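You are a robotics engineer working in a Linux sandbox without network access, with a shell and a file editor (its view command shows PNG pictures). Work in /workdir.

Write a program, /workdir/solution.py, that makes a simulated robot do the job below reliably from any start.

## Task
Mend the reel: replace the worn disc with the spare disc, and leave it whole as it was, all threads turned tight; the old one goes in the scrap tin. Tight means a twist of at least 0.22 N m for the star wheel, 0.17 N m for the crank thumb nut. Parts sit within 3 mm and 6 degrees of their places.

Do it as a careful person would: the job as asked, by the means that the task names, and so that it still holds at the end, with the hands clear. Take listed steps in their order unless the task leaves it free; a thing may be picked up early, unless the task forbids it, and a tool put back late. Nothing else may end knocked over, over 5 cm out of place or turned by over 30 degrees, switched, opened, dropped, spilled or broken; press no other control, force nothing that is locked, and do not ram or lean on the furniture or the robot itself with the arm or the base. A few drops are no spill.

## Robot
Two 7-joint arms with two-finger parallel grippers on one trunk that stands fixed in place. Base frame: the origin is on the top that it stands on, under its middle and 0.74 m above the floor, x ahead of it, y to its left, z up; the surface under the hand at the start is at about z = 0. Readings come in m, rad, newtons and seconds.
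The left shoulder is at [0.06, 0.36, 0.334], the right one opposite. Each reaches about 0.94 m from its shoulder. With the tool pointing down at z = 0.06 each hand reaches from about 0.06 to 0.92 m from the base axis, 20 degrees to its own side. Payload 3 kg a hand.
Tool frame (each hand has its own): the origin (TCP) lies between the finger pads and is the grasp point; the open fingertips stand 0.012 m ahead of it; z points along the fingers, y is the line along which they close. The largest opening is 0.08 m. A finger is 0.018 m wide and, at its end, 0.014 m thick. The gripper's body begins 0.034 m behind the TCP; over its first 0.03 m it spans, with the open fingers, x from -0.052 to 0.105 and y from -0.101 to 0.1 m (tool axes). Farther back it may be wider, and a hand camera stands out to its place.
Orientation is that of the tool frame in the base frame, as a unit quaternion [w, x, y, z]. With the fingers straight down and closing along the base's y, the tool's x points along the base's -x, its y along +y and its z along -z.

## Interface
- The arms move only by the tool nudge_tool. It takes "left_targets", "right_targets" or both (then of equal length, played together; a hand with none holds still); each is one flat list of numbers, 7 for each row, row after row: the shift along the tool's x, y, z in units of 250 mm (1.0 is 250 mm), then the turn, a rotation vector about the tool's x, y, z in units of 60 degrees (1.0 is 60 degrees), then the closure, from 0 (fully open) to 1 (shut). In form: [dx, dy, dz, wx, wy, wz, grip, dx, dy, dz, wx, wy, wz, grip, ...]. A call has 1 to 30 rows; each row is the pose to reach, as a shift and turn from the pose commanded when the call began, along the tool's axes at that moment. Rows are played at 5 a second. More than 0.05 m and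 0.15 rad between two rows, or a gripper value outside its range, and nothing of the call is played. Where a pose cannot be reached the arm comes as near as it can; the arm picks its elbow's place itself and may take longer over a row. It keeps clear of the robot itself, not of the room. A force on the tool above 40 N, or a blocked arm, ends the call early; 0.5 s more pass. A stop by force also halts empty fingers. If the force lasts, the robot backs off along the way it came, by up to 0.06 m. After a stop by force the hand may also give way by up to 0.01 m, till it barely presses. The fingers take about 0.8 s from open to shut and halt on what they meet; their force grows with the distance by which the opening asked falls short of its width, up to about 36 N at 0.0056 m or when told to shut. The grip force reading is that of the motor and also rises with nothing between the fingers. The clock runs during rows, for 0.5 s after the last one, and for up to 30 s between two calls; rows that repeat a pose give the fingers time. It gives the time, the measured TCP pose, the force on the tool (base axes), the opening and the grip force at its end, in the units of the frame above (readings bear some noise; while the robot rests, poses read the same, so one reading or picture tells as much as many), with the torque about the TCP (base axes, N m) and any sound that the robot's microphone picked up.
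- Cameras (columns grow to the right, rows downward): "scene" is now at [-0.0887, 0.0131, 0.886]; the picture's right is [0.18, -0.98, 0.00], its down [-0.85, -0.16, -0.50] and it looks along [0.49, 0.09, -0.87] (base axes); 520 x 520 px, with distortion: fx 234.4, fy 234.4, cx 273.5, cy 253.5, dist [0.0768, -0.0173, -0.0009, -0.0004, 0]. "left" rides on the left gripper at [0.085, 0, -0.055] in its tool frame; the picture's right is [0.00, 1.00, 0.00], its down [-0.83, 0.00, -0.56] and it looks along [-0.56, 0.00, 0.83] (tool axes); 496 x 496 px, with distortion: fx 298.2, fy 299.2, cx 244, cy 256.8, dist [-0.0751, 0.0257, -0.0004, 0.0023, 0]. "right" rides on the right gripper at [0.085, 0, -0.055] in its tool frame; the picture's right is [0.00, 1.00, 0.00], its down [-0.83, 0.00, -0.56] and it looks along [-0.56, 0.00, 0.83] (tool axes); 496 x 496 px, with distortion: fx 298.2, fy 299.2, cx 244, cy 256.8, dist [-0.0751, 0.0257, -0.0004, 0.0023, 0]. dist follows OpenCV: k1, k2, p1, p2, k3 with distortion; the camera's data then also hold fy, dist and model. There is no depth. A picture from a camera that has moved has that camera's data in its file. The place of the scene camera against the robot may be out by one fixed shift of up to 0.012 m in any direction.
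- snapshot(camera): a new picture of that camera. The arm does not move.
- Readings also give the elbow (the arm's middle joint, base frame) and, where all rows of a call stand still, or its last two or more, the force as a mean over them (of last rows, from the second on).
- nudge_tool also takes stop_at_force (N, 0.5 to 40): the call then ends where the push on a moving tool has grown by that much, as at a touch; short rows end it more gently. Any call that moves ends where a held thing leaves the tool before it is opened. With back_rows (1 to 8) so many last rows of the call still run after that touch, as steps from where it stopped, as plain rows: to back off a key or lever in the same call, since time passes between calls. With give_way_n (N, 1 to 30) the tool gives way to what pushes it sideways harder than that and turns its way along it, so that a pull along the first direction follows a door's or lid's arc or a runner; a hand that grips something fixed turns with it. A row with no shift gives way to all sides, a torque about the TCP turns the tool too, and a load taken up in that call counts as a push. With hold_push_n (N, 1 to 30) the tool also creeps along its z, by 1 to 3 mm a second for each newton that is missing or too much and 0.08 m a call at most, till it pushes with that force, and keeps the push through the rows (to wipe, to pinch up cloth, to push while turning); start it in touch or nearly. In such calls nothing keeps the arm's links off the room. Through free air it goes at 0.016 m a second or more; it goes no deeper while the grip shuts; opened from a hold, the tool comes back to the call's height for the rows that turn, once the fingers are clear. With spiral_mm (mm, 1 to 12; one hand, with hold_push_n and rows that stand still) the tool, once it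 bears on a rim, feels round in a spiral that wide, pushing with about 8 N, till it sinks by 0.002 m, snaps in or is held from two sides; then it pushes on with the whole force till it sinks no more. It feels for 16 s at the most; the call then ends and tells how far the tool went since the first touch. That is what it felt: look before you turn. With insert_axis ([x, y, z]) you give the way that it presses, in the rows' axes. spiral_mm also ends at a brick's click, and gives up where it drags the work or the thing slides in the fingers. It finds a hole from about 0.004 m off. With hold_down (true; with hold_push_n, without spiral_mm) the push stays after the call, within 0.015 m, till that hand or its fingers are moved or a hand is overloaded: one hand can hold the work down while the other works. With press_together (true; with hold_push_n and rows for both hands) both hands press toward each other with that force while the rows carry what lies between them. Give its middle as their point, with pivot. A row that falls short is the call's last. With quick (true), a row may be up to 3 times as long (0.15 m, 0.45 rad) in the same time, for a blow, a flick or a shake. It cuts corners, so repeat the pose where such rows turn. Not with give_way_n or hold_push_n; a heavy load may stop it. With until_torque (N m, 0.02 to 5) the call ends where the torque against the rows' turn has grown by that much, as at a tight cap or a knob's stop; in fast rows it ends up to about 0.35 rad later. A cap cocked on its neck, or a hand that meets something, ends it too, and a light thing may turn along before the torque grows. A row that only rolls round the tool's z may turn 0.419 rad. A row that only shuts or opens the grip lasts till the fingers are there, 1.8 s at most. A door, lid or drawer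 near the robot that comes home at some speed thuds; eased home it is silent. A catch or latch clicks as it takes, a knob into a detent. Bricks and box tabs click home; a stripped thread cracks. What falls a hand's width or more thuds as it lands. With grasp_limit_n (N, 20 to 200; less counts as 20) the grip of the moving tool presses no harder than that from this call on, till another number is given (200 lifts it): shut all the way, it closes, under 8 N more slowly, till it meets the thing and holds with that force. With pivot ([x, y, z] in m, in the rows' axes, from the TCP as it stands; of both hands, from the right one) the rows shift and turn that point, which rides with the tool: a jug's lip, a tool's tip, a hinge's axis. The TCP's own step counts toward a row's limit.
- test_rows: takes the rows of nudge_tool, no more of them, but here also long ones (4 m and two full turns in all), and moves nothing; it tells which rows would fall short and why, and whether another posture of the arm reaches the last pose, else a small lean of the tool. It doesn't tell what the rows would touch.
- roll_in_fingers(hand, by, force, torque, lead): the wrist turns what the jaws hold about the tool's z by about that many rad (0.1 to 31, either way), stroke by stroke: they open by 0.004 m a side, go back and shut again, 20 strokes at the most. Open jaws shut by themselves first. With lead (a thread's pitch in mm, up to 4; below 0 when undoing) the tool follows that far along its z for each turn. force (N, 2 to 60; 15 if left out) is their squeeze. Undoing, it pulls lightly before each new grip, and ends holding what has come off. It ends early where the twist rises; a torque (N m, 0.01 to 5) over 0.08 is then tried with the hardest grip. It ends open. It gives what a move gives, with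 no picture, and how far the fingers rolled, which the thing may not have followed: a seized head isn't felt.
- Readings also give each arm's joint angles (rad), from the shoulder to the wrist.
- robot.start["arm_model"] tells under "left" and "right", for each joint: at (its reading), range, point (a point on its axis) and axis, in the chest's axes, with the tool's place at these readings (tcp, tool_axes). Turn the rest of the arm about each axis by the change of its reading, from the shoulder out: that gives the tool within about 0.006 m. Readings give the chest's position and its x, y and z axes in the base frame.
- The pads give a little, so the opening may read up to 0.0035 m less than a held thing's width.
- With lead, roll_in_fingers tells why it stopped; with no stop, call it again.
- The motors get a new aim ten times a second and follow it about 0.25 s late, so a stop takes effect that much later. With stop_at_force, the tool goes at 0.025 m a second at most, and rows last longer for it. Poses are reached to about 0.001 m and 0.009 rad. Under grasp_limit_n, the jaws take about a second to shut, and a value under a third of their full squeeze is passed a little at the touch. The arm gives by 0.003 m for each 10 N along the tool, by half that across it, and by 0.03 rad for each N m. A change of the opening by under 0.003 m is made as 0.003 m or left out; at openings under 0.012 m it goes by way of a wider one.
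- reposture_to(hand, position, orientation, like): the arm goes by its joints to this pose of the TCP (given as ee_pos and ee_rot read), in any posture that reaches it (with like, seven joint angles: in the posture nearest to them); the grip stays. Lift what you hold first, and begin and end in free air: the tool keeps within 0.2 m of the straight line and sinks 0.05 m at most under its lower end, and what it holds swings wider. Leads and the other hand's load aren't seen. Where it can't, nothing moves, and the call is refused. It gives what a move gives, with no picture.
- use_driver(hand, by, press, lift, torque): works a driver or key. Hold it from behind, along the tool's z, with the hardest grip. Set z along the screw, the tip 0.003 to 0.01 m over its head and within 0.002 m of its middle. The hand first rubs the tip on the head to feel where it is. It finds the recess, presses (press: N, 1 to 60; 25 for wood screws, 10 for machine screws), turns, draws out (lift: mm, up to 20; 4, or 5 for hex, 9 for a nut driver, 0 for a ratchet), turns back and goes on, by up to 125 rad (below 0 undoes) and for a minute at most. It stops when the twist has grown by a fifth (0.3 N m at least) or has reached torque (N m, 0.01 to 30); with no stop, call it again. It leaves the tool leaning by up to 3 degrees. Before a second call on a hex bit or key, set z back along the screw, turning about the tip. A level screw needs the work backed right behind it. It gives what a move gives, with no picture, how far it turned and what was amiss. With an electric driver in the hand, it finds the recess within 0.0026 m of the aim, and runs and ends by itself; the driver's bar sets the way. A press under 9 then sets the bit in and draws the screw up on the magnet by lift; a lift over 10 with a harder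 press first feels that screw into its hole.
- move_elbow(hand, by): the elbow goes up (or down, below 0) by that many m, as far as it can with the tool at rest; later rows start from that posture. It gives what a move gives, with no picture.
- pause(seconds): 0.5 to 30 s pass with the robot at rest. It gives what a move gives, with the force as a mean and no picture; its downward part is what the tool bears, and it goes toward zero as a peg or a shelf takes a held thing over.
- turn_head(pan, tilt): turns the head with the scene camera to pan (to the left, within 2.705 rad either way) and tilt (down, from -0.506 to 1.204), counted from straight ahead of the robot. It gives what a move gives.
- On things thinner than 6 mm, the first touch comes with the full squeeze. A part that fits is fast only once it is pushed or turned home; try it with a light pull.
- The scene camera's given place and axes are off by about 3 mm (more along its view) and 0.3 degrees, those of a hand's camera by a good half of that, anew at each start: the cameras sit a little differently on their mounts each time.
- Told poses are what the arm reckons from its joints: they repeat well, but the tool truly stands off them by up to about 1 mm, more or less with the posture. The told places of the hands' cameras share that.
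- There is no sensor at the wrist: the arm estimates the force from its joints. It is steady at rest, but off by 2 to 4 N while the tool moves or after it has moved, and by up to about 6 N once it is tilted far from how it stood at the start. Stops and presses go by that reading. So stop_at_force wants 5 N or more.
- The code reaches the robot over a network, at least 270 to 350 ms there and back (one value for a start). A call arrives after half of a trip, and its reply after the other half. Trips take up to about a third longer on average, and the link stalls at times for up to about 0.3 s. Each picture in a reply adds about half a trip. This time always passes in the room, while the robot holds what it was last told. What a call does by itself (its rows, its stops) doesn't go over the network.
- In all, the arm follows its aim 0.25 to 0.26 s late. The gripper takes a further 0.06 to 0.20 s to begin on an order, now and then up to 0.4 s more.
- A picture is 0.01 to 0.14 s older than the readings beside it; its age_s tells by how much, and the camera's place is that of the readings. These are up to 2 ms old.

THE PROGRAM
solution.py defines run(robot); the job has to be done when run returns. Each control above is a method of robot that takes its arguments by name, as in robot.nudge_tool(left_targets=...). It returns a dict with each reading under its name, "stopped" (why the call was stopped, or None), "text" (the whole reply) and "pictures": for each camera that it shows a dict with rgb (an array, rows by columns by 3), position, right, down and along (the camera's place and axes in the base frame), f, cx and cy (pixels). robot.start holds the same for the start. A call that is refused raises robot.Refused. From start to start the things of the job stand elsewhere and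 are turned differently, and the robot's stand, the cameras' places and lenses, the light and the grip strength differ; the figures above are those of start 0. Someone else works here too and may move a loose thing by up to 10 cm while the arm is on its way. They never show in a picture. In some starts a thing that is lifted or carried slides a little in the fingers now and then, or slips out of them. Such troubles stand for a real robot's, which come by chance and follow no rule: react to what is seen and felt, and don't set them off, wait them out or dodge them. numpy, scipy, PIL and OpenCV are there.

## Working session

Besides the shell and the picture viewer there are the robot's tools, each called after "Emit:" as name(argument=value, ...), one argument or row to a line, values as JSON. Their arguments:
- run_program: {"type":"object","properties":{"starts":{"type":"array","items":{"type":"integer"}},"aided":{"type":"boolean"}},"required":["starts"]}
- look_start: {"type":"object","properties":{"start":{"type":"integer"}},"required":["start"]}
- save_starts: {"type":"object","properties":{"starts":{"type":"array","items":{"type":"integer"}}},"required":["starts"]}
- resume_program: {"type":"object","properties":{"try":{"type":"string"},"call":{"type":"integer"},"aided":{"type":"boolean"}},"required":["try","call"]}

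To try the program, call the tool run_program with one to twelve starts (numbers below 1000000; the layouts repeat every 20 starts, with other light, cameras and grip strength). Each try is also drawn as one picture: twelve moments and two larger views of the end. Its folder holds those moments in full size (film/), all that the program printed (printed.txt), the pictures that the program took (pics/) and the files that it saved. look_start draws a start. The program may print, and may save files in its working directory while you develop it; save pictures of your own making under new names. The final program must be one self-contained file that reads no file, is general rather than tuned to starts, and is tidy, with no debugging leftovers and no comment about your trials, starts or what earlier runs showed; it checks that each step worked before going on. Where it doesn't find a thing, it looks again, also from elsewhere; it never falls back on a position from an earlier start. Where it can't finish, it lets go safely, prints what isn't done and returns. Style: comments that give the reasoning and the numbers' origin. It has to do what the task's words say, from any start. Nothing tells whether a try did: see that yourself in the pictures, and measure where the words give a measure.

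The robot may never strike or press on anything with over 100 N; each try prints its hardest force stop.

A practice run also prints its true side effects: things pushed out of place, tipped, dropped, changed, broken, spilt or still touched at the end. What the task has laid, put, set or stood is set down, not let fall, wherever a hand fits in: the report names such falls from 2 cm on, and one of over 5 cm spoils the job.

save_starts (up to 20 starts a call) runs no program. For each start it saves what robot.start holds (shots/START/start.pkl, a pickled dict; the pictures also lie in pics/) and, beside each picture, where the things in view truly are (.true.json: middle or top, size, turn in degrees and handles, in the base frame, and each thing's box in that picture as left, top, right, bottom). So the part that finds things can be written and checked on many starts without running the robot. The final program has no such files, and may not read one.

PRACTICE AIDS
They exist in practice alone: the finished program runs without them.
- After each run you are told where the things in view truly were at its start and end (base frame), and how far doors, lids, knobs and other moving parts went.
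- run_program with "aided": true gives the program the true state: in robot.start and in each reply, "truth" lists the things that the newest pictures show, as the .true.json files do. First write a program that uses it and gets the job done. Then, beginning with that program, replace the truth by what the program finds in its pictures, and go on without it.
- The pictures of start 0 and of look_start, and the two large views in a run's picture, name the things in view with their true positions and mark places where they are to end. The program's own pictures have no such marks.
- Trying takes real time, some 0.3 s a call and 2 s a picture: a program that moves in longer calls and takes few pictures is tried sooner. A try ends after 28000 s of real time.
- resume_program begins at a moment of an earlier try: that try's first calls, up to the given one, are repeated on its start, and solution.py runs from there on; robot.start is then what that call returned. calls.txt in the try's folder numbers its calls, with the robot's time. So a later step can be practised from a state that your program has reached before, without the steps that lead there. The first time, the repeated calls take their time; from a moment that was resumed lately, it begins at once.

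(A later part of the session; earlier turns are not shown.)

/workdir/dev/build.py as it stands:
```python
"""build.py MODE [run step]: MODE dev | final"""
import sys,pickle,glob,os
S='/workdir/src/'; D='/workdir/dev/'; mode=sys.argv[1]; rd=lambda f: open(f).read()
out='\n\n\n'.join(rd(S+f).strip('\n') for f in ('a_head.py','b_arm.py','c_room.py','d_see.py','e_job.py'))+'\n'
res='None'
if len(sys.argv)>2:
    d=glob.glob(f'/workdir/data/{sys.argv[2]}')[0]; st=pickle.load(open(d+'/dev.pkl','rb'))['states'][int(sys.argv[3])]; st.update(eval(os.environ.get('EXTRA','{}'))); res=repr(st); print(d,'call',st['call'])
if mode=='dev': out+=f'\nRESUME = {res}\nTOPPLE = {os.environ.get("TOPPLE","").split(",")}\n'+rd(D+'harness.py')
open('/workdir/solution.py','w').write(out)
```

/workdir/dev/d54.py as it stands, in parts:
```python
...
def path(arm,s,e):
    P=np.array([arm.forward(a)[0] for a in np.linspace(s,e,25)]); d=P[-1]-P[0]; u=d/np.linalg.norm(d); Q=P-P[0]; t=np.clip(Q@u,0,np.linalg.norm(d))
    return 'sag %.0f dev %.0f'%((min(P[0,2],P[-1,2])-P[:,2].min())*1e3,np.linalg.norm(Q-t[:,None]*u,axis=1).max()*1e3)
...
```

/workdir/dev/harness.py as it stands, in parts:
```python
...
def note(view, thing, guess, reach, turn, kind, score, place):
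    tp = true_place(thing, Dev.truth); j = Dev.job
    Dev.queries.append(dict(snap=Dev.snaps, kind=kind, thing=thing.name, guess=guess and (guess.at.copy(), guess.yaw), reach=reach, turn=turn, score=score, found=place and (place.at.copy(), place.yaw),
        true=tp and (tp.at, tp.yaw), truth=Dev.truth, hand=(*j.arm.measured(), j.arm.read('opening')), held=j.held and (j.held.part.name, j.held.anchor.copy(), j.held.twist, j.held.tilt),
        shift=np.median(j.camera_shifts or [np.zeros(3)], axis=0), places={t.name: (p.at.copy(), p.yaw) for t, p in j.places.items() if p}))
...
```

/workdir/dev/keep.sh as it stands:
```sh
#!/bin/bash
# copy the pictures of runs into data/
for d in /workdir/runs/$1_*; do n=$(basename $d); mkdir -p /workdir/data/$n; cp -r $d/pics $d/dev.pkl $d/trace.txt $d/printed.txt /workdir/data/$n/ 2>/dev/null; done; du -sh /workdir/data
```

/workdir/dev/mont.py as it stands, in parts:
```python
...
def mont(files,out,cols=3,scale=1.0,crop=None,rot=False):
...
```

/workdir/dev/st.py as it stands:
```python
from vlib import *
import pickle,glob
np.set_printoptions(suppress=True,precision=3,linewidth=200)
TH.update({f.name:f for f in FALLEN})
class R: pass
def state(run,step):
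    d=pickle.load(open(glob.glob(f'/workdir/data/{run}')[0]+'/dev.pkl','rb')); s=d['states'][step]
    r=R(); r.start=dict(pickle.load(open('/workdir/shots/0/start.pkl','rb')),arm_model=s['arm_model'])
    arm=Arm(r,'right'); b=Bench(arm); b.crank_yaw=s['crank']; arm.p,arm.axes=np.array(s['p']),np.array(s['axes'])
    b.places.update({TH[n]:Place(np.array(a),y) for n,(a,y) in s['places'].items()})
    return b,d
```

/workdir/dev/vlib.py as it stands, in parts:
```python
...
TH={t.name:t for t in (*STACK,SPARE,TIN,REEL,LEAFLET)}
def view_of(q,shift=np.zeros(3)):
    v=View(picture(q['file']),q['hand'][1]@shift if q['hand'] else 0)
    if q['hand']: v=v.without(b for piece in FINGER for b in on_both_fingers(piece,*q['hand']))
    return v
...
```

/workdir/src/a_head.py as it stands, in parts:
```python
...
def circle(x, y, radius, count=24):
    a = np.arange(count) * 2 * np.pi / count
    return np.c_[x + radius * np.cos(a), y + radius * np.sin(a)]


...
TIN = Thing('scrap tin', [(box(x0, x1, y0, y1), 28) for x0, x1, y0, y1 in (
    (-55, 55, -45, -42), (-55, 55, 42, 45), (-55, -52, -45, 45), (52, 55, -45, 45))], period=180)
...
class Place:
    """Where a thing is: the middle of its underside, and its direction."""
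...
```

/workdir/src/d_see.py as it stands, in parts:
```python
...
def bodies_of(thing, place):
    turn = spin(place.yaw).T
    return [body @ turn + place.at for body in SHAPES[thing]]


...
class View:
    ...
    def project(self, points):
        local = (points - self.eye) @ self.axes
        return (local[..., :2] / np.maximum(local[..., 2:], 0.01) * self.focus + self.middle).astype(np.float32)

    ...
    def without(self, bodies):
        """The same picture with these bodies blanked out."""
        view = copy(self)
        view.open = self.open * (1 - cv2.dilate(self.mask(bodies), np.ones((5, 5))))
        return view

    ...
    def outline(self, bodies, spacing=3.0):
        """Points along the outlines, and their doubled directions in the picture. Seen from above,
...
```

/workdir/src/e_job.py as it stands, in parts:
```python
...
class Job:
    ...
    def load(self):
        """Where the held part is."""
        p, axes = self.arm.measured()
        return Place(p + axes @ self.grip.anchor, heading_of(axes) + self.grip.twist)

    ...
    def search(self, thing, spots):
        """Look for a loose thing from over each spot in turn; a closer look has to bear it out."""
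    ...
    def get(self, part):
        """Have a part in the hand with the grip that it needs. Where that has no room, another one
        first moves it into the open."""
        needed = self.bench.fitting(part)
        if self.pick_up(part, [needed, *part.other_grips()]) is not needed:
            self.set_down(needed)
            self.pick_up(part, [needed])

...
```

Emit:
run_program(
  starts=[100,101],
  aided=true,
)

```text
start 100: the program ran to its end; ended at 284 s after 142 calls; force stops 0; side effects: troll nut is still touched; picture: runs/038_start100/film.png
truly, at the start (base frame, m): spare disc middle [0.291, -0.066, 0.005], turned 71.0 degrees; drag cover middle [0.352, 0.1, 0.115], turned -90.0 degrees; reel crank middle [0.352, 0.087, 0.18], turned -90.0 degrees; star wheel middle [0.352, 0.098, 0.154], turned -90.0 degrees; crank thumb nut middle [0.352, 0.1, 0.177], turned -90.0 degrees; troll scrap top [0.417, -0.176, 0.004], turned -106.0 degrees; leaflet middle [0.576, 0.19, 0.133], turned -92.0 degrees; scrap tin middle [0.417, -0.176, 0.014], turned -106.0 degrees
truly, at the end (base frame, m): spare disc middle [0.291, -0.066, 0.005], turned 71.0 degrees; drag cover middle [0.352, 0.1, 0.115], turned -90.0 degrees; spacer sleeve middle [0.352, 0.1, 0.141], turned -90.0 degrees; reel crank middle [0.352, 0.087, 0.18], turned -90.0 degrees; star wheel middle [0.352, 0.098, 0.154], turned -90.0 degrees; crank thumb nut middle [0.352, 0.1, 0.199], turned 122.0 degrees; troll scrap top [0.417, -0.176, 0.004], turned -106.0 degrees; leaflet middle [0.576, 0.19, 0.133], turned -92.0 degrees; scrap tin middle [0.417, -0.176, 0.014], turned -106.0 degrees
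shaft [352.36  99.83   0.  ] crank -90.0 {'spare disc': 'err [0.  0.3 0. ] -0.0 tilt 0'}
bject has no attribute 'part'

END [] calls 142 t 283.6 cpu 29 elbow y -0.336 shaft [352.12 100.09] low {'leaflet': 0.5, 'thumb nut': 0.35, 'crank': 0.46}

start 101: the program ran to its end; ended at 299 s after 144 calls; force stops 0; side effects: troll nut is still touched; picture: runs/038_start101/film.png
truly, at the start (base frame, m): spare disc middle [0.777, -0.142, 0.005], turned -66.0 degrees; drag cover middle [0.55, 0.002, 0.115], turned 0.0 degrees; spacer sleeve middle [0.55, 0.002, 0.141], turned 0.0 degrees; reel crank middle [0.563, 0.002, 0.18], turned 0.0 degrees; star wheel middle [0.552, 0.002, 0.154], turned 0.0 degrees; crank thumb nut middle [0.55, 0.002, 0.177], turned 0.0 degrees; troll scrap top [0.703, 0.055, 0.004], turned -143.0 degrees; leaflet middle [0.547, 0.297, 0.133], turned -3.0 degrees
truly, at the end (base frame, m): spare disc middle [0.777, -0.142, 0.005], turned -66.0 degrees; drag cover middle [0.55, 0.002, 0.115], turned 0.0 degrees; spacer sleeve middle [0.55, 0.002, 0.141], turned 0.0 degrees; reel crank middle [0.563, 0.002, 0.18], turned 0.0 degrees; star wheel middle [0.552, 0.002, 0.154], turned 0.0 degrees; crank thumb nut middle [0.55, 0.002, 0.198], turned -148.0 degrees; troll scrap top [0.703, 0.055, 0.004], turned -143.0 degrees; scrap tin middle [0.703, 0.055, 0.014], turned -143.0 degrees; leaflet middle [0.547, 0.297, 0.133], turned -3.0 degrees
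shaft [549.27   1.53   0.  ] crank 0.0 {'spare disc': 'err [0.9 0.4 0. ] -0.0 tilt 0'}
bject has no attribute 'part'

END [] calls 144 t 297.9 cpu 29 elbow y -0.3461 shaft [549.96   2.17] low {'leaflet': 0.69, 'thumb nut': 0.35, 'crank': 0.5}
```

```bash
cd /workdir && sed -i 's/(j.held.part.name, j.held.anchor.copy(), j.held.twist, j.held.tilt)/(j.held.name, j.grip.anchor, j.grip.twist, j.grip.tilt)/; s/\[-(30 if .stats. in TOPPLE else 1200):\]/[-500:]/' dev/harness.py && grep -n "held\.\|Held\|\.anchor(" dev/harness.py | cut -c1-80; TOPPLE=stats python dev/build.py dev && python -c "import solution"
```

```text
22:        true=tp and (tp.at, tp.yaw), truth=Dev.truth, hand=(*j.arm.measured()
```

Emit:
run_program(
  starts=[100,101],
  aided=true,
)

```text
start 100: the program ran to its end; ended at 1200 s after 596 calls; force stops 1, the hardest at 40 N; side effects: troll star is still touched; picture: runs/039_start100/film.png
truly, at the start (base frame, m): spare disc middle [0.291, -0.066, 0.005], turned 71.0 degrees; drag cover middle [0.352, 0.1, 0.115], turned -90.0 degrees; reel crank middle [0.352, 0.087, 0.18], turned -90.0 degrees; star wheel middle [0.352, 0.098, 0.154], turned -90.0 degrees; crank thumb nut middle [0.352, 0.1, 0.177], turned -90.0 degrees; troll scrap top [0.417, -0.176, 0.004], turned -106.0 degrees; leaflet middle [0.576, 0.19, 0.133], turned -92.0 degrees; scrap tin middle [0.417, -0.176, 0.014], turned -106.0 degrees
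truly, at the end (base frame, m): spare disc middle [0.291, -0.066, 0.005], turned 71.0 degrees; drag cover middle [0.352, 0.1, 0.115], turned -90.0 degrees; reel crank middle [0.457, -0.109, 0.039], turned -89.0 degrees; star wheel middle [0.729, -0.215, 0.371], turned -120.0 degrees; crank thumb nut middle [0.358, 0.242, 0.008], turned -97.0 degrees; troll scrap top [0.417, -0.176, 0.004], turned -106.0 degrees
shaft [352.26  99.87   0.  ] crank -90.1 {'spare disc': 'err [ 0. -0.  0.] -0.0 tilt 0'}
BAD thumb nut c144 s31 [-29. -26. 213.] ([34.0, -187.0, 12.0], 84) ['stand', 't sits awry in the fingers', 'stand', 't sits awry in the fingers', 'stand', 't sits awry in the fingers', 'stand']
    find fallen crank snap 46 score 0.29 moved [0.6 0.4] 0.0 err [ -30.1 -122.6    5. ] -106.9 tilt 25
    find fallen crank snap 51 score 0.29 moved [1.3 1.1] 1.7 err [ -30.1 -122.8    5. ] -106.6 tilt 25
    find fallen crank snap 59 score 0.24 moved [-0.2 -4. ] -0.8 err [ -30.6 -126.6    5. ] -107.7 tilt 25
BAD crank c247 s59 [238.  94.  59.] ([210.0, 104.0, 39.0], 25) ['stand', 't sits awry in the fingers', 'stand', 't sits awry in the fingers', 'stand', 't sits awry in the fingers', 'stand', 'stand']
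OK  star wheel c426 s68 [ -65. -112.   69.] ([-62.0, -115.0, 6.0], 0) []
    find star wheel snap 75 score 0.07 moved [ 8.3 -4.6] 11.9 err [71.5 10.4  0. ] 9.7 tilt 0
    find star wheel snap 76 score 0.06 moved [ 6.2 -3.9] 12.1 err [69.3 11.1  0. ] 9.8 tilt 0
    find star wheel snap 82 score 0.05 moved [ -2.5 -15.3] 10.4 err [-223.2  -89.1 -323. ] 11.9 tilt 4
    find star wheel snap 83 score 0.05 moved [-6.3  1.9] 12.1 err [ -45.2   10.4 -323. ] -16.3 tilt 4
  REFUSED reposture_to it found no way there; nothing moved
  REFUSED reposture_to it found no way there; nothing moved
  REFUSED reposture_to it found no way there; nothing moved
  REFUSED reposture_to it found no way there; nothing moved
BAD star wheel c457 s105 [ -59. -120.   83.] ([-57.0, -121.0, 6.0], 0) ['ething over the star wheel', 'se is now the measured one', 'heel is nowhere to be seen', 'heel is nowhere to be seen']
 self.mend()
    ~~~~~~~~~^^
  File "solution.py", line 1731, in mend
    for k in range(2 if part is CRANK else 1): ok = ok and job.trial(part, lambda: (job.offer(job.headings(part)), park()))
                                                           ~~~~~~~~~^^^^^^^^^^^^^^^^^^^^^^^^^^^^^^^^^^^^^^^^^^^^^^^^^^^^^^^
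  File "solution.py", line 1723, in trial
    if now and c[2] > 0.07: raise KeyError('on the reel')
                            ^^^^^^^^^^^^^^^^^^^^^^^^^^^^^
KeyError: 'on the reel'

END [] calls 592 t 1199.2 cpu 311 elbow y -0.3889 shaft [352.08 100.11] low {'leaflet': 0.51, 'thumb nut': 0.35, 'crank': 0.45, 'scrap tin': 0.48, 'spare disc': 0.48, 'fallen thumb nut': 0.35, 'fallen crank': 0.3, 'star wheel': 0.39}

start 101: the program ran to its end; ended at 1706 s after 854 calls; force stops 0; side effects: troll worn was dropped, not set down; picture: runs/039_start101/film.png
truly, at the start (base frame, m): spare disc middle [0.777, -0.142, 0.005], turned -66.0 degrees; drag cover middle [0.55, 0.002, 0.115], turned 0.0 degrees; spacer sleeve middle [0.55, 0.002, 0.141], turned 0.0 degrees; reel crank middle [0.563, 0.002, 0.18], turned 0.0 degrees; star wheel middle [0.552, 0.002, 0.154], turned 0.0 degrees; crank thumb nut middle [0.55, 0.002, 0.177], turned 0.0 degrees; troll scrap top [0.703, 0.055, 0.004], turned -143.0 degrees; leaflet middle [0.547, 0.297, 0.133], turned -3.0 degrees
truly, at the end (base frame, m): spare disc middle [0.777, -0.142, 0.005], turned -66.0 degrees; pressure plate middle [0.481, -0.279, 0.008], turned -107.0 degrees; drag cover middle [0.586, -0.238, 0.027], turned -178.0 degrees; spacer sleeve middle [0.564, -0.07, 0.008], turned 0.0 degrees; reel crank middle [0.534, -0.229, 0.019], turned 120.0 degrees; star wheel middle [0.651, -0.014, 0.009], turned 44.0 degrees; crank thumb nut middle [0.682, -0.189, 0.008], turned -134.0 degrees; worn disc middle [0.59, -0.181, 0.005], turned 55.0 degrees; troll scrap top [0.706, 0.056, 0.004], turned -145.0 degrees; leaflet middle [0.547, 0.297, 0.133], turned -3.0 degrees
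shaft [550.17   2.02   0.  ] crank 0.0 {'spare disc': 'err [1.  0.2 0. ] -0.0 tilt 0'}
BAD thumb nut c146 s36 [-17. -34. 213.] ([-18.0, -211.0, 12.0], 90) ['stand', 't sits awry in the fingers', 'stand', 't sits awry in the fingers', 'stand', 't sits awry in the fingers', 'stand']
  SLIP 289 [ 0.551 -0.094  0.343] reposture_to
    find crank snap 46 score 0.25 moved [ 0.4 -0.1] -2.4 err [ 1.4 -0.2  0. ] -2.4 tilt 0
OK  crank c289 s58 None ([-7.0, -110.0, 19.0], 0) ['slipped out of the fingers', 'stand', 't something over the crank']
OK  crank c416 s63 None None []
OK  crank c452 s68 None None []
  SLIP 536 [ 0.551 -0.002  0.327] nudge_tool
BAD star wheel c536 s75 None ([101.0, -17.0, 9.0], 165) ['slipped out of the fingers', 'nnot get at the star wheel']
BAD sleeve c562 s80 [ 18. -74. 162.] ([14.0, -72.0, 8.0], 0) ['d cannot get at the sleeve']
OK  cover c591 s88 [  59. -186.   68.] ([63.0, -260.0, 18.0], 0) []
    find thumb nut snap 89 score 0.08 moved [13.6  7.2] 0.0 err [-67.2  68.4   0. ] -0.0 tilt 0
    find thumb nut snap 90 score 0.06 moved [10.5  0.9] 0.0 err [-70.3  62.1   0. ] -0.0 tilt 0
BAD cover c622 s94 [  27. -111.  194.] ([35.0, -240.0, 27.0], 90) ['stand', 'ot get at the fallen cover']
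OK  pressure plate c661 s102 [   4. -171.   97.] ([1.0, -168.0, 8.0], 0) []
OK  pressure plate c691 s109 [   4. -167.  149.] ([2.0, -170.0, 8.0], 0) []
BAD worn disc c738 s143 [-22. -33. 206.] ([39.0, -183.0, 5.0], 0) ['disc is nowhere to be seen', 'disc is nowhere to be seen']
The reel is mended, and the worn disc is in the tin.
END [] calls 854 t 1705.2 cpu 293 elbow y -0.4 shaft [549.86   2.04] low {'leaflet': 0.69, 'thumb nut': 0.34, 'crank': 0.25, 'scrap tin': 0.44, 'spare disc': 0.57, 'fallen thumb nut': 0.44, 'star wheel': 0.38, 'sleeve': 0.56, 'cover': 0.59, 'pressure plate': 0.6, 'worn disc': 0.55}
```

```bash
cd /workdir; dev/keep.sh 039; cat dev/slides.py; cd dev; python slides.py | tail -40
```

```text
717M	/workdir/data
import sys,pickle,glob,numpy as np
for d in sys.argv[1:]:
    Q=pickle.load(open(d+'/dev.pkl','rb'))['queries']; print(d)
    for q in Q:
        if q['held'] and q['held'][0]==q['thing'] and q['true'] and q['guess']:
            p,axes,o=q['hand']; e=(q['true'][0]-q['guess'][0])*1000
            t=[v for n,v in q['truth'].items() if q['thing'].split()[-1] in n and ('disc' not in n or n==q['thing']) and not (q['thing']=='crank' and 'nut' in n)][0]
            print('  snap',q['snap'],q['thing'].ljust(15),'z %.0f'%(p[2]*1000),'world',e.round(1),'tool',(axes.T@e).round(1),'tilt',t.get('tilt'),'w %.1f'%(o*1000))
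```

```bash
cd /workdir && T=runs/039_start100/trace.txt; sed -n '/^160 /,/^178 /p' $T | cut -c1-190; echo ...; sed -n '/^470 /,/^492 /p' $T | cut -c1-250; echo; T=runs/039_start101/trace.txt; sed -n '/^276 /,/^290 /p' $T | cut -c1-250;  sed -n '/^528 /,/^537 /p' $T | cut -c1-250
```

```text
160 take_stock/search/look_down/look_from/look snapshot 13
    likeliest fallen thumb nut snap 13 z 0.20 [[0.34], [0.64]] [-0.9  -0.29] err [-0.4 -0.4  5. ] -76.3 tilt 84
161 t317 go_over/swing/rise/move p 182.7 29.8 160.0 h 119.9 F 0.5 -0.9 -0.3 Tz -0.15 w 33.1 ff 0.1 q 1.19 -0.11 0.06 2.75 1.42 0.44 0.99  
162 t320 get/pick_up/go_over/swing/swing p 166.0 65.0 339.4 h 196.7 F -0.5 -0.4 -0.4 Tz 0.17 w 33.1 ff 0.1 q 1.11 -0.13 0.04 2.19 0.40 1.46 0.74  
163 get/pick_up/go_over/swing/can_follow test_rows every row is in reach
164 t321 stand_up/get/pick_up/jaws p 165.7 65.1 339.8 h 196.7 F -0.7 -0.9 -0.5 Tz 0.05 w 40.2 ff 0.1  
165 t324 stand_up/get/pick_up/move p 166.1 64.8 65.9 h 196.6 F 0.7 -0.5 0.1 Tz -0.01 w 40.2 ff 0.0  
166 stand_up/get/pick_up/sight/look snapshot 14
    find fallen thumb nut snap 14 score 0.48 moved [-0.5 -0.3] -1.2 err [-0.9 -0.7  5. ] -77.4 tilt 84
167 t325 stand_up/get/pick_up/steer p 164.9 65.0 51.2 h 195.7 F -0.4 -0.9 0.5 Tz -0.05 w 40.2 ff 0.1  
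168 t328 stand_up/get/pick_up/feel p 165.6 64.4 16.5 h 195.7 F -0.7 -1.0 0.3 Tz -0.01 w 40.2 ff 0.1  
169 stand_up/get/pick_up/sight/look snapshot 15
    find fallen thumb nut snap 15 score 0.41 moved [0.1 0.2] -0.4 err [-0.8 -0.5  5. ] -77.8 tilt 84
170 t330 get/pick_up/close_on/jaws p 165.6 64.5 16.7 h 195.7 F -0.8 -1.0 0.2 Tz -0.01 w 23.8 ff 37.9  
171 stand_up/get/pick_up/off_in_grip/look snapshot 16
    find fallen thumb nut snap 16 score 0.36 moved [ 0.8 -2.7] -10.8 err [-0.1 -2.6  5. ] -89.1 tilt 85
TROUBLE the fallen thumb nut sits awry in the fingers
172 t332 recover/get_clear/let_go/jaws p 165.6 64.4 16.6 h 195.7 F -0.7 -1.0 0.2 Tz -0.01 w 39.8 ff 0.0  
173 t336 trial/recover/get_clear/feel p 165.5 64.6 76.4 h 195.6 F -0.6 -2.5 -0.9 Tz -0.18 w 39.8 ff 0.0  
174 t338 go_over/swing/rise/move p 165.6 64.5 340.3 h 195.7 F -0.2 -1.8 0.0 Tz -0.02 w 39.8 ff 0.0 q 1.06 -0.14 0.09 2.20 0.41 1.45 0.75  
175 t340 look_down/look_from/go_over/swing/swing p 451.3 -156.2 346.4 h 210.0 F -1.2 -0.3 -0.4 Tz -0.04 w 39.8 ff 0.0 q 0.69 0.05 -0.21 1.93 -0.01 1.75 -0.04  
176 look_down/look_from/go_over/swing/can_follow test_rows every row is in reach
177 recover/take_stock/look_down/look_from/look snapshot 17
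    find scrap tin snap 17 score 0.58 moved [0.4 0. ] 0.5 err [0.  0.4 0. ] 0.3 tilt None
    find spare disc snap 17 score 0.50 moved [ 0.  -0.5] 0.0 err [ 0.  -0.5  0. ] -0.0 tilt 0
178 t344 look_down/look_from/go_over/swing/swing p 199.6 84.5 346.6 h 209.9 F -0.7 -2.2 0.0 Tz 0.06 w 39.8 ff 0.0 q 0.98 0.04 0.14 1.96 0.32 1.64 0.54  
...
470 t988 look_down/look_from/go_over/swing/swing p 264.8 175.7 340.6 h 209.9 F 0.2 -1.4 -0.2 Tz -0.01 w 76.4 ff 0.0 q 1.06 0.40 0.03 1.48 0.30 1.77 0.55  
471 look_down/look_from/go_over/swing/can_follow test_rows every row is in reach
472 t990 search/look_down/look_from/move p 264.8 174.9 206.7 h 209.8 F -0.2 -2.3 0.0 Tz 0.02 w 76.4 ff 0.0  
473 take_stock/search/look_down/look_from/look snapshot 72
    likeliest star wheel snap 72 z 0.30 [[0.64]] [ 0.56 -0.4 ] err [0.2 0.6 0. ] 0.2 tilt 0
474 t993 go_over/swing/rise/move p 264.7 174.8 340.1 h 209.9 F -0.2 -1.6 -0.1 Tz 0.09 w 76.4 ff 0.1 q 1.06 0.40 0.03 1.49 0.30 1.76 0.55  
475 t995 get/pick_up/go_over/swing/swing p 225.7 153.9 160.4 h -66.6 F -0.8 -0.5 -2.1 Tz 0.02 w 76.4 ff 0.1 q 1.23 0.23 0.03 2.25 -0.02 0.65 -0.71  
476 get/pick_up/go_over/swing/can_follow test_rows every row is in reach
477 t997 trial/get/pick_up/jaws p 225.8 153.8 160.3 h -66.7 F -0.8 -0.5 -2.1 Tz 0.02 w 76.4 ff 0.0  
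478 t998 trial/get/pick_up/move p 225.8 154.0 63.9 h -66.7 F -0.2 -0.7 -0.4 Tz 0.03 w 76.4 ff 0.2  
479 trial/get/pick_up/sight/look snapshot 73
    find star wheel snap 73 score 0.46 moved [0.  0.3] -0.4 err [0.2 0.9 0. ] -0.3 tilt 0
480 t1000 trial/get/pick_up/steer p 225.9 154.1 48.7 h -67.2 F -0.2 -0.7 -2.1 Tz 0.02 w 76.4 ff 0.0  
481 t1003 trial/get/pick_up/feel p 225.8 154.1 23.3 h -67.2 F 0.9 -1.1 -0.1 Tz 0.01 w 76.4 ff 0.0 l changed by as much as was asked; the commanded pose now lies on the row's line, as far along as the tool got 
TROUBLE the fingers met something over the star wheel
482 t1007 trial/recover/get_clear/feel p 226.1 154.0 83.3 h -67.2 F 1.2 -0.4 -1.7 Tz 0.06 w 76.4 ff 0.0  
483 t1008 go_over/swing/rise/move p 225.8 154.0 160.4 h -67.2 F -0.7 0.4 -1.4 Tz 0.07 w 76.4 ff 0.2 q 1.23 0.23 0.03 2.26 -0.02 0.65 -0.70  
484 t1011 look_down/look_from/go_over/swing/swing p 431.7 -122.5 407.1 h -60.1 F -0.1 -1.5 -0.6 Tz 0.15 w 76.4 ff 0.1 q 0.79 -0.29 0.01 2.23 -0.57 1.42 -1.14  
485 t1014 look_down/look_from/go_over/swing/swing p 451.1 -156.8 346.9 h 210.0 F -1.0 -1.7 0.8 Tz -0.04 w 76.4 ff 0.1 q 0.58 0.05 -0.09 1.93 -0.02 1.75 -0.03  
486 look_down/look_from/go_over/swing/can_follow test_rows every row is in reach
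487 recover/take_stock/look_down/look_from/look snapshot 74
    find scrap tin snap 74 score 0.48 moved [-0.4  0.4] -0.5 err [-0.5  0.   0. ] -0.8 tilt None
    find spare disc snap 74 score 0.49 moved [0.4 0.4] 0.0 err [0.3 0.3 0. ] -0.0 tilt 0
488 t1017 look_down/look_from/go_over/swing/swing p 392.1 221.6 347.3 h 150.2 F -1.1 -0.8 -0.1 Tz 0.06 w 76.4 ff 0.1 q 0.87 0.42 0.03 1.50 0.59 1.36 1.25  
489 look_down/look_from/go_over/swing/can_follow test_rows every row is in reach
490 recover/take_stock/look_down/look_from/look snapshot 75
    find thumb nut snap 75 score 0.66 moved [0.  0.6] 0.0 err [ 0.5 -0.3  0. ] -0.0 tilt 0
    find star wheel snap 75 score 0.07 moved [ 8.3 -4.6] 11.9 err [71.5 10.4  0. ] 9.7 tilt 0
491 t1021 look_down/look_from/go_over/swing/swing p 264.5 175.7 347.6 h 210.1 F -0.5 -1.2 0.3 Tz 0.19 w 76.4 ff 0.1 q 1.07 0.39 0.02 1.47 0.31 1.78 0.55  
492 look_down/look_from/go_over/swing/can_follow test_rows every row is in reach

276 t524 <lambda>/remove/lift_off/feel p 549.6 2.4 203.7 h 0.1 F -1.1 0.7 -1.2 Tz -0.06 w 21.7 ff 43.8  
277 trial/<lambda>/remove/off_in_grip/look snapshot 38
    find crank snap 38 score 0.45 moved [0.3 0. ] -0.3 err [-0.6  0.4  0. ] -0.1 tilt 0
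278 set_down/go_over/glide/glide/can_follow test_rows right hand would fall short: row 17, 18, 19, 20 (row 17: joint 7 at its end (1 is at the shoulder); short by 0.0 m and 1.396 rad; another posture of the arm rea
279 set_down/go_over/glide/glide/can_follow test_rows right hand would fall short: row 17, 18, 19, 20 (row 17: joint 7 at its end (1 is at the shoulder); short by 0.0 m and 1.431 rad; another posture of the arm rea
280 set_down/go_over/glide/glide/can_follow test_rows right hand would fall short: row 17, 18, 19, 20 (row 17: joint 7 at its end (1 is at the shoulder); short by 0.0 m and 1.466 rad; another posture of the arm rea
281 set_down/go_over/glide/glide/can_follow test_rows right hand would fall short: row 17, 18, 19, 20 (row 17: joint 7 at its end (1 is at the shoulder); short by 0.0 m and 1.501 rad; another posture of the arm rea
282 set_down/go_over/glide/glide/can_follow test_rows right hand would fall short: row 18, 19, 20, 21 (row 18: joint 7 at its end (1 is at the shoulder); short by 0.0 m and 1.292 rad; another posture of the arm rea
283 set_down/go_over/glide/glide/can_follow test_rows right hand would fall short: row 18, 19, 20, 21 (row 18: joint 7 at its end (1 is at the shoulder); short by 0.0 m and 1.309 rad; another posture of the arm rea
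284 set_down/go_over/glide/glide/can_follow test_rows right hand would fall short: row 18, 19, 20, 21 (row 18: joint 7 at its end (1 is at the shoulder); short by 0.0 m and 1.344 rad; another posture of the arm rea
285 set_down/go_over/glide/glide/can_follow test_rows right hand would fall short: row 18, 19, 20, 21 (row 18: joint 7 at its end (1 is at the shoulder); short by 0.0 m and 1.396 rad; another posture of the arm rea
286 set_down/go_over/glide/glide/can_follow test_rows right hand would fall short: row 18, 19, 20, 21 (row 18: joint 7 at its end (1 is at the shoulder); short by 0.001 m and 1.588 rad; another posture of the arm r
287 set_down/go_over/glide/glide/can_follow test_rows right hand would fall short: row 19, 20, 21, 22 (row 19: joint 7 at its end (1 is at the shoulder); short by 0.0 m and 1.466 rad; another posture of the arm rea
288 t547 go_over/swing/rise/move p 549.3 2.2 339.9 h 0.1 F 0.4 -0.7 -1.8 Tz -0.06 w 21.7 ff 44.0 q 0.60 0.18 0.04 1.82 -0.01 1.15 -2.50  
289 t551 remove/set_down/go_over/swing/swing p 550.8 -94.1 343.1 h 232.0 F -1.2 0.2 0.3 Tz -0.03 w 0.0 ff 34.0 q 0.57 0.02 -0.07 2.01 0.00 1.11 -0.41 stopped (right hand): the held thing left the tool; the commanded pose is now the measured one 
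TROUBLE a part slipped out of the fingers
290 t553 recover/get_clear/let_go/jaws p 550.7 -93.6 342.9 h 232.1 F -1.0 0.3 0.1 Tz -0.01 w 36.0 ff 0.1  
528 set_down/go_over/glide/glide/can_follow test_rows right hand would fall short: row 22, 23, 24, 25, 26, 27 (row 22: joint 7 at its end (1 is at the shoulder); short by 0.0 m and 1.798 rad; another posture of the
529 set_down/go_over/glide/glide/can_follow test_rows right hand would fall short: row 21, 22, 23, 24, 25, 26, 27, 28 (row 21: joint 7 at its end (1 is at the shoulder); short by 0.0 m and 1.972 rad; another postur
530 set_down/go_over/glide/glide/can_follow test_rows right hand would fall short: row 20, 21, 22, 23, 24 (row 20: joint 7 at its end (1 is at the shoulder); short by 0.0 m and 1.85 rad; another posture of the arm 
531 set_down/go_over/glide/glide/can_follow test_rows right hand would fall short: row 21, 22, 23, 24 (row 21: joint 7 at its end (1 is at the shoulder); short by 0.0 m and 1.745 rad; another posture of the arm rea
532 set_down/go_over/glide/glide/can_follow test_rows right hand would fall short: row 20, 21, 22, 23, 24 (row 20: joint 7 at its end (1 is at the shoulder); short by 0.0 m and 2.007 rad; another posture of the arm
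533 set_down/go_over/glide/glide/can_follow test_rows right hand would fall short: row 19, 20, 21, 22, 23 (row 19: joint 7 at its end (1 is at the shoulder); short by 0.0 m and 1.955 rad; another posture of the arm
534 set_down/go_over/glide/glide/can_follow test_rows right hand would fall short: row 22, 23, 24, 25, 26, 27 (row 22: joint 7 at its end (1 is at the shoulder); short by 0.0 m and 1.833 rad; another posture of the
535 set_down/go_over/glide/glide/can_follow test_rows right hand would fall short: row 21, 22, 23, 24, 25 (row 21: joint 7 at its end (1 is at the shoulder); short by 0.0 m and 1.902 rad; another posture of the arm
536 t1114 go_over/swing/rise/move p 551.0 -2.4 327.2 h 17.9 F 0.1 -0.5 -1.8 Tz 0.09 w 0.0 ff 5.9 q -0.03 0.23 0.72 1.85 -0.17 1.12 -2.71 stopped in row 4 (right hand): the held thing left the tool; the commanded pose is now the measured one 
TROUBLE a part slipped out of the fingers
537 t1116 recover/get_clear/let_go/jaws p 551.0 -2.3 327.3 h 17.9 F 0.3 -0.4 -1.1 Tz 0.09 w 75.9 ff 0.2  
```

```bash
cd /workdir && T=runs/039_start100/trace.txt; sed -n '/^496 /,/^522 /p' $T | grep -v can_follow | cut -c1-260; ls runs/039_start100/pics | sed -n '140,146p'; cat dev/mont.py; cd dev; python slides.py ../data/033_start4[29] ../data/033_start5[19] ../data/033_start65 ../data/031_start41 ../data/039_start101 | awk '{print}' | python -c "
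import sys,re
for l in sys.stdin:
    m=re.search(r'tool \[(.*?)\] tilt (\d+)',l)
    if not m or max(abs(float(x)) for x in m.group(1).split())>1.2 or int(m.group(2))>1: print(l,end='')"
```

```text
496 take_stock/search/look_down/look_from/look snapshot 77
    likeliest star wheel snap 77 z 0.48 [[0.58, 0.16]] [ 0.4  -0.38] err [0.7 0.5 0. ] 0.6 tilt 0
497 t1029 look_down/look_from/go_over/swing/swing p 207.2 141.4 340.2 h 179.9 F 1.1 -0.9 -0.2 Tz 0.12 w 76.4 ff 0.0 q 1.08 0.07 0.02 1.98 0.53 1.41 0.93  
499 t1032 search/look_down/look_from/move p 207.4 141.0 206.8 h 180.0 F -1.0 -1.8 0.4 Tz 0.07 w 76.4 ff 0.0  
500 take_stock/search/look_down/look_from/look snapshot 78
    likeliest star wheel snap 78 z 0.30 [[0.62]] [ 0.54 -0.4 ] err [1.  0.8 0. ] 0.7 tilt 0
501 t1034 go_over/swing/rise/move p 206.8 141.2 340.2 h 180.0 F -0.2 -1.7 -0.3 Tz 0.0 w 76.4 ff 0.0 q 1.04 0.07 0.06 1.98 0.53 1.41 0.93  
502 t1037 get/pick_up/go_over/swing/swing p 171.0 145.1 340.2 h 151.5 F -0.1 -1.4 -0.2 Tz 0.17 w 76.4 ff 0.0 q 1.08 -0.12 0.12 2.24 0.63 1.04 1.36  
504 t1038 trial/get/pick_up/jaws p 171.1 145.2 340.3 h 151.7 F -0.1 -1.3 -0.1 Tz 0.17 w 76.4 ff 0.1  
505 t1041 trial/get/pick_up/move p 171.8 144.5 66.1 h 151.7 F -1.0 -1.1 -0.1 Tz -0.05 w 76.4 ff 0.1  
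506 trial/get/pick_up/sight/look snapshot 79
    find star wheel snap 79 score 0.45 moved [0.  0.3] -0.5 err [1.  1.1 0. ] 0.2 tilt 0
507 t1043 trial/get/pick_up/steer p 171.2 145.1 50.9 h 151.2 F -0.3 -1.3 0.9 Tz 0.0 w 76.4 ff 0.1  
508 t1045 trial/get/pick_up/feel p 171.4 145.8 16.0 h 151.2 F -0.9 -1.0 -0.6 Tz -0.02 w 76.4 ff 0.2  
509 trial/get/pick_up/sight/look snapshot 80
    find star wheel snap 80 score 0.39 moved [0.3 0.1] 0.3 err [1.2 1.2 0. ] 0.6 tilt 0
510 t1047 get/pick_up/close_on/jaws p 171.6 145.0 18.0 h 151.0 F 0.0 -1.2 4.3 Tz -0.04 w 47.2 ff 0.6 ol passed its limit at 40 N (the readings are from after the stop); the commanded pose is now the measured one 
TROUBLE the arm was stopped in row 1 (right hand): the force on the tool passed its limit at 40 N (the readings are from after the stop); the commanded pose is now the measured one
511 t1049 trial/recover/get_clear/feel p 170.8 145.8 21.7 h 151.2 F -0.7 -1.3 7.5 Tz -0.09 w 38.2 ff 37.8 l changed by as much as was asked; the commanded pose now lies on the row's line, as far along as the tool got 
512 t1052 go_over/swing/rise/move p 170.0 144.1 338.2 h 151.1 F -0.1 -0.3 -1.6 Tz 0.08 w 38.2 ff 37.7 q 1.10 -0.12 0.10 2.25 0.63 1.04 1.37  
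513 t1055 look_down/look_from/go_over/swing/swing p 450.9 -156.2 346.9 h 210.0 F -0.5 -0.8 0.0 Tz 0.24 w 38.2 ff 38.0 q 0.69 0.05 -0.21 1.93 -0.01 1.75 -0.04  
515 recover/take_stock/look_down/look_from/look snapshot 81
    find scrap tin snap 81 score 0.48 moved [ 0.  -0.9] 1.2 err [-0.5 -0.8  0. ] 0.4 tilt None
    find spare disc snap 81 score 0.49 moved [-0.5 -0.5] 0.0 err [-0.2 -0.2  0. ] -0.0 tilt 0
516 t1058 look_down/look_from/go_over/swing/swing p 392.2 221.7 346.7 h 150.0 F -0.2 -1.7 0.0 Tz -0.16 w 38.2 ff 37.9 q 0.88 0.42 0.02 1.50 0.59 1.36 1.25  
518 recover/take_stock/look_down/look_from/look snapshot 82
    find thumb nut snap 82 score 0.66 moved [0.4 0. ] 0.0 err [ 0.9 -0.3  0. ] -0.0 tilt 0
    find star wheel snap 82 score 0.05 moved [ -2.5 -15.3] 10.4 err [-223.2  -89.1 -323. ] 11.9 tilt 4
519 t1062 look_down/look_from/go_over/swing/swing p 207.4 141.6 346.7 h 179.7 F -0.3 -1.1 -0.4 Tz 0.07 w 38.2 ff 38.3 q 0.95 0.06 0.15 1.97 0.52 1.42 0.94  
521 recover/take_stock/look_down/look_from/look snapshot 83
    find star wheel snap 83 score 0.05 moved [-6.3  1.9] 12.1 err [ -45.2   10.4 -323. ] -16.3 tilt 4
522 t1064 look_down/look_from/go_over/swing/swing p 207.2 141.8 387.0 h 180.2 F -0.7 -1.6 -0.2 Tz -0.02 w 38.2 ff 38.0 q 0.95 0.04 0.15 1.90 0.52 1.51 0.98  
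503_right.png
505_right.json
505_right.png
514_right.json
514_right.png
517_right.json
517_right.png
import sys,cv2,numpy as np
def mont(files,out,cols=3,scale=1.0,crop=None,rot=False):
    ims=[]
    for f in files:
        im=cv2.imread(f) if isinstance(f,str) else f
        if crop: im=im[crop[1]:crop[3],crop[0]:crop[2]]
        if rot: im=im[::-1,::-1]
        im=cv2.resize(im,None,fx=scale,fy=scale,interpolation=cv2.INTER_CUBIC)
        if isinstance(f,str): cv2.putText(im,'/'.join(f.split('/')[-3::2]).replace('.png',''),(3,14),0,0.5,(0,255,255),1)
        ims.append(im)
    h=max(i.shape[0] for i in ims); w=max(i.shape[1] for i in ims)
    ims=[np.pad(i,((0,h-i.shape[0]),(0,w-i.shape[1]),(0,0))) for i in ims]
    while len(ims)%cols: ims.append(np.zeros_like(ims[0]))
    cv2.imwrite(out,np.vstack([np.hstack(ims[i:i+cols]) for i in range(0,len(ims),cols)]))
if __name__=='__main__':
    import argparse
    a=argparse.ArgumentParser(); a.add_argument('files',nargs='+'); a.add_argument('-o',default='/workdir/pics/m.png'); a.add_argument('-c',type=int,default=3); a.add_argument('-s',type=float,default=1); a.add_argument('--crop',type=int,nargs=4); a.add_argument('-r',action='store_true')
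    a=a.parse_args(); mont(a.files,a.o,a.c,a.s,a.crop,a.r)
../data/033_start42
  snap 37 spare disc      z 16 world [-1.4  3.1 -0. ] tool [2.4 0.4 2.4] tilt 0 w 42.0
  snap 38 spare disc      z 206 world [ 0.8 -1.1 -3.3] tool [-1.4  0.2  3.3] tilt 3 w 41.6
  snap 43 pressure plate  z 207 world [ 0.9 -0.3 -1.2] tool [-0.3 -0.4  1.4] tilt 0 w 44.4
../data/033_start49
../data/033_start51
../data/033_start59
  snap 30 spare disc      z 16 world [-1.8  1.1 -0. ] tool [1.5 0.4 1.5] tilt 0 w 41.7
../data/033_start65
  snap 30 spare disc      z 16 world [-2. -3.  0.] tool [ 2.5 -0.5  2.5] tilt 0 w 41.8
  snap 46 sleeve          z 205 world [ 0.2  0.6 -2.1] tool [ 0.4 -0.4  2.1] tilt 0 w 16.2
../data/031_start41
  snap 67 crank           z 203 world [-2.4  0.3 -2.7] tool [-2.5 -0.3  2.7] tilt 0 w 21.3
../data/039_start101
  snap 17 fallen thumb nut z 17 world [-0.4 -0.6 -2. ] tool [-0.4  0.6  2. ] tilt 90 w 23.8
  snap 21 fallen thumb nut z 16 world [-0.3  0.4 -5. ] tool [-3.9 -0.1  3.2] tilt 84 w 23.8
  snap 26 fallen thumb nut z 16 world [-0.5  0.3 -5. ] tool [-4.   0.2  3.1] tilt 84 w 23.8
  snap 31 fallen thumb nut z 16 world [ 0.1 -0.7 -5. ] tool [-3.2  0.5  3.8] tilt 84 w 23.4
  snap 36 fallen thumb nut z 16 world [-0.1 -0.  -5. ] tool [-3.6  0.1  3.5] tilt 84 w 23.8
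  snap 45 fallen thumb nut z 15 world [ 0.3 -0.3 -5. ] tool [-3.3  0.3  3.7] tilt 84 w 23.8
  snap 59 crank           z 203 world [ 0.5 -0.2 -1.7] tool [0.5 0.2 1.7] tilt 0 w 21.3
```

```bash
cd /workdir/dev && cat ds.py | head -40; cat > drops.py <<'EOF'
from st import *
import os
NM={'thumb nut':'crank thumb nut','crank':'reel crank','sleeve':'spacer sleeve','cover':'drag cover'}
def snaps(d): return sorted(glob.glob(d+'/pics/*_right.png'),key=lambda f:int(os.path.basename(f).split('_')[0]))
def queries(d):
    Q=pickle.load(open(d+'/dev.pkl','rb'))['queries']; F=snaps(d); off=1 if os.path.basename(F[0]).startswith('000') else 0
    for q in Q: q['file']=F[q['snap']-1+off]; q['dir']=d; n=q['thing'].replace('fallen ','').replace('upturned ',''); q['part']=TH[n]; q['t']=q['truth'].get(NM.get(n,n))
    return Q
def blanked(q):
    v=view_of(q,q['shift']); P={TH[n]:Place(*p) for n,p in q['places'].items()}
    return v.without(b for o,p in P.items() if o not in (q['part'],TIN) for b in bodies_of(o,p)),P
if __name__=='__main__':
    ims=[]
    for d in sorted(glob.glob('/workdir/data/036_*')):
        for q in queries(d):
            if q['kind']=='drop' and q['t']:
                v=view_of(q,q['shift']); c=np.array(q['t']['centre']); t=q['t'].get('tilt')
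                if 0.26<v.eye[2]-c[2]<0.36 or v.eye[2]<0.33 and v.eye[2]>0.28:
                    if t in (0,90,94): continue
                    x,y=v.project(c); M=np.array([[1.5,0,105-1.5*x],[0,1.5,105-1.5*y]]); im=cv2.warpAffine(v.rgb[...,::-1].copy(),M,(210,210),flags=cv2.INTER_CUBIC); cv2.putText(im,f"{d[-2:]} {q['thing']} {t}",(2,12),0,0.42,(0,255,255),1); ims.append(im)
    mont(ims,'/workdir/pics/m.png',6)
EOF
python drops.py
```

```text
"""dataset loader"""
import pickle,glob,json,cv2,numpy as np,os
def picture(f):
    f=f.replace('.png','').replace('.json','')
    d=json.load(open(f+'.json')); d['rgb']=cv2.imread(f+'.png')[...,::-1].copy(); d['file']=f; return d
def queries(d):
    fs=[f for f in sorted(glob.glob(d+'/pics/*.png'),key=lambda f:int(os.path.basename(f).split('_')[0])) if not os.path.basename(f).startswith('000')]
    qs=pickle.load(open(d+'/dev.pkl','rb'))['queries']
    for q in qs: q['file']=fs[q['snap']-1]
    return qs
```

View /workdir/pics/m.png

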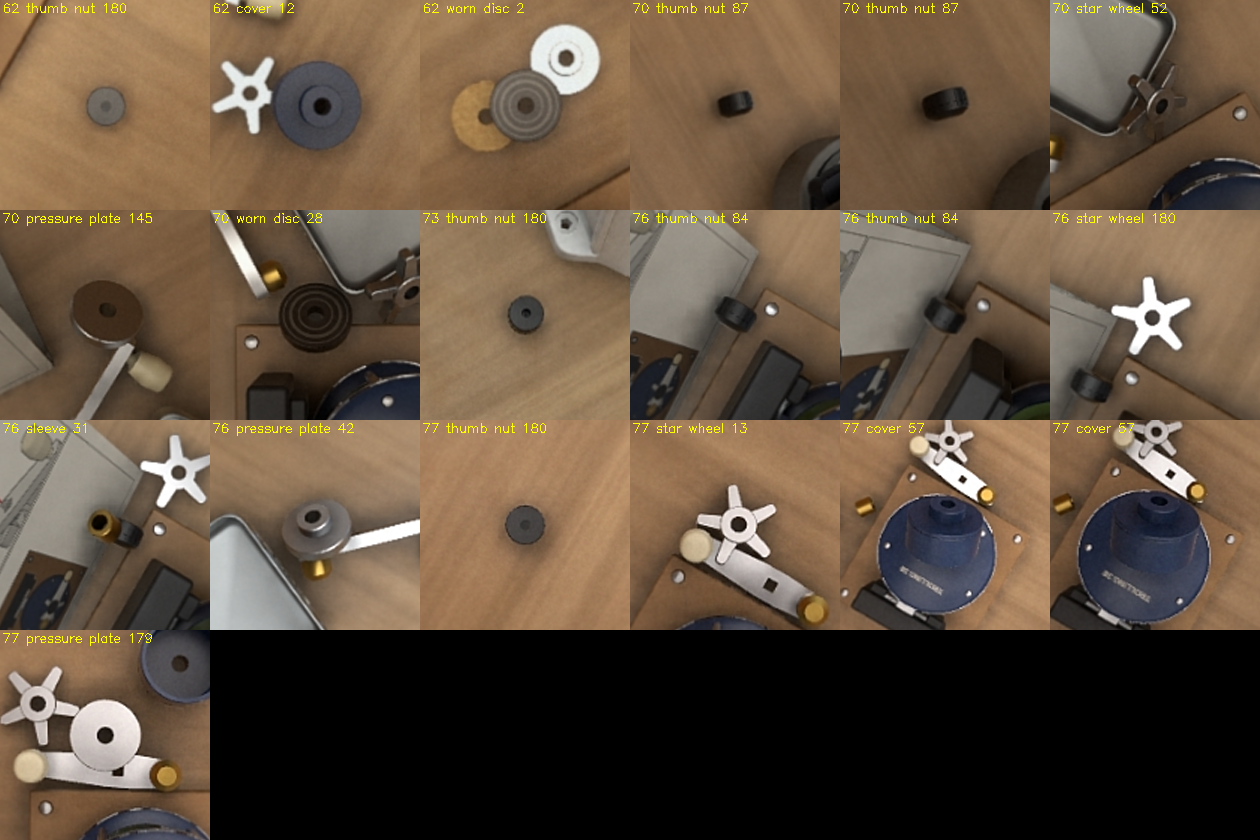

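```bash
cd /workdir/dev && grep "likeliest.*worn" ../data/039_start101/trace.txt | head -12 | cut -c1-150; grep "likeliest.*crank" ../data/039_start100/trace.txt | head -6 | cut -c1-170;  grep "likeliest.*crank\|TROUBLE" ../data/039_start101/trace.txt | sed -n 5,16p | cut -c1-170; cat > t3.py <<'EOF'
from drops import *
ims=[]
for d,name,ks in (('039_start100','crank',(0,1)),('039_start101','worn disc',(0,1)),('039_start101','crank',(1,3))):
    Q=[q for q in queries('/workdir/data/'+d) if q['kind']=='any' and q['part'].name==name]
    for k in ks:
        q=Q[k]; v,P=blanked(q); im=v.rgb[...,::-1].copy(); im[v.open==0]=im[v.open==0]*0.7+(60,0,0)
        if q['found']:
            for p in v.project(v.outline(bodies_of(TH[q['thing']],Place(*q['found'])))[0]): cv2.circle(im,(int(p[0]),int(p[1])),0,(0,255,0),-1)
        ims.append(im[50:450,50:450])
mont(ims,'/workdir/pics/m.png',3)
EOF
python t3.py
```

```text
    likeliest worn disc snap 114 z 0.48 [[0.46, 0.25]] [-0.3  -0.34] err [ 2.1 -1.5  0. ] 0.0 tilt 0
    likeliest worn disc snap 115 z 0.30 [[0.49]]  true [ 0.59  -0.181  0.   ]
    likeliest worn disc snap 116 z 0.48 [[0.51, 0.29]] [-0.32 -0.34] err [ 2.1 -0.2  0. ] 0.0 tilt 0
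    likeliest worn disc snap 117 z 0.30 [[0.49]]  true [ 0.59  -0.181  0.   ]
    likeliest worn disc snap 118 z 0.48 [[0.51, 0.22]] [-0.32 -0.33] err [-0.9 -1.5  0. ] 0.0 tilt 0
    likeliest worn disc snap 119 z 0.30 [[0.48]]  true [ 0.59  -0.181  0.   ]
    likeliest worn disc snap 120 z 0.48 [[0.24, 0.2]]  true False
    likeliest worn disc snap 121 z 0.48 [[0.18, 0.18]]  true [ 0.59  -0.181  0.   ]
    likeliest worn disc snap 122 z 0.48 [[0.18, 0.17]]  true [ 0.59  -0.181  0.   ]
    likeliest worn disc snap 123 z 0.48 [[0.45, 0.25]]  true [ 0.59  -0.181  0.   ]
    likeliest worn disc snap 124 z 0.48 [[0.56, 0.19]] [-0.64 -0.23] err [ 1.6 -2.3  0. ] 0.0 tilt 0
    likeliest worn disc snap 125 z 0.30 [[0.5]]  true [ 0.59  -0.181  0.   ]
    likeliest fallen crank snap 35 z 0.48 [[0.33, 0.33], [0.42, 0.38], [0.41, 0.41]] [ 0.29 -0.36] err [-39.4 -40.1   1. ] 72.9 tilt 25
    likeliest crank snap 36 z 0.30 [[0.32], [0.33], [0.26]]  true [ 0.45678184 -0.0965019  -0.001     ]
    likeliest fallen crank snap 37 z 0.48 [[0.27, 0.26], [0.39, 0.35], [0.36, 0.36]] [-0.26 -0.01] err [ -31.  -143.4    1. ] -108.3 tilt 25
    likeliest fallen crank snap 38 z 0.30 [[0.23], [0.4], [0.32]] [ 0.08 -0.38] err [ -31.8 -123.8    1. ] -108.4 tilt 25
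TROUBLE a part slipped out of the fingers
    likeliest crank snap 41 z 0.48 [[0.55, 0.25], [0.27, 0.24], [0.33, 0.3]] [ 0.59 -0.45] err [ 2.2 -0.8  0. ] 0.3 tilt 0
    likeliest crank snap 42 z 0.30 [[0.58], [0.28], [0.22]] [ 0.62 -0.47] err [ 0.9 -0.1  0. ] 0.0 tilt 0
TROUBLE the fingers met something over the crank
TROUBLE a part slipped out of the fingers
TROUBLE dropped
TROUBLE dropped
TROUBLE dropped
TROUBLE dropped
TROUBLE dropped
TROUBLE dropped
TROUBLE the worn disc is nowhere to be seenTraceback (most recent call last):
  File "/workdir/dev/t3.py", line 6, in <module>
    q=Q[k]; v,P=blanked(q); im=v.rgb[...,::-1].copy(); im[v.open==0]=im[v.open==0]*0.7+(60,0,0)
      ~^^^
IndexError: list index out of range
```

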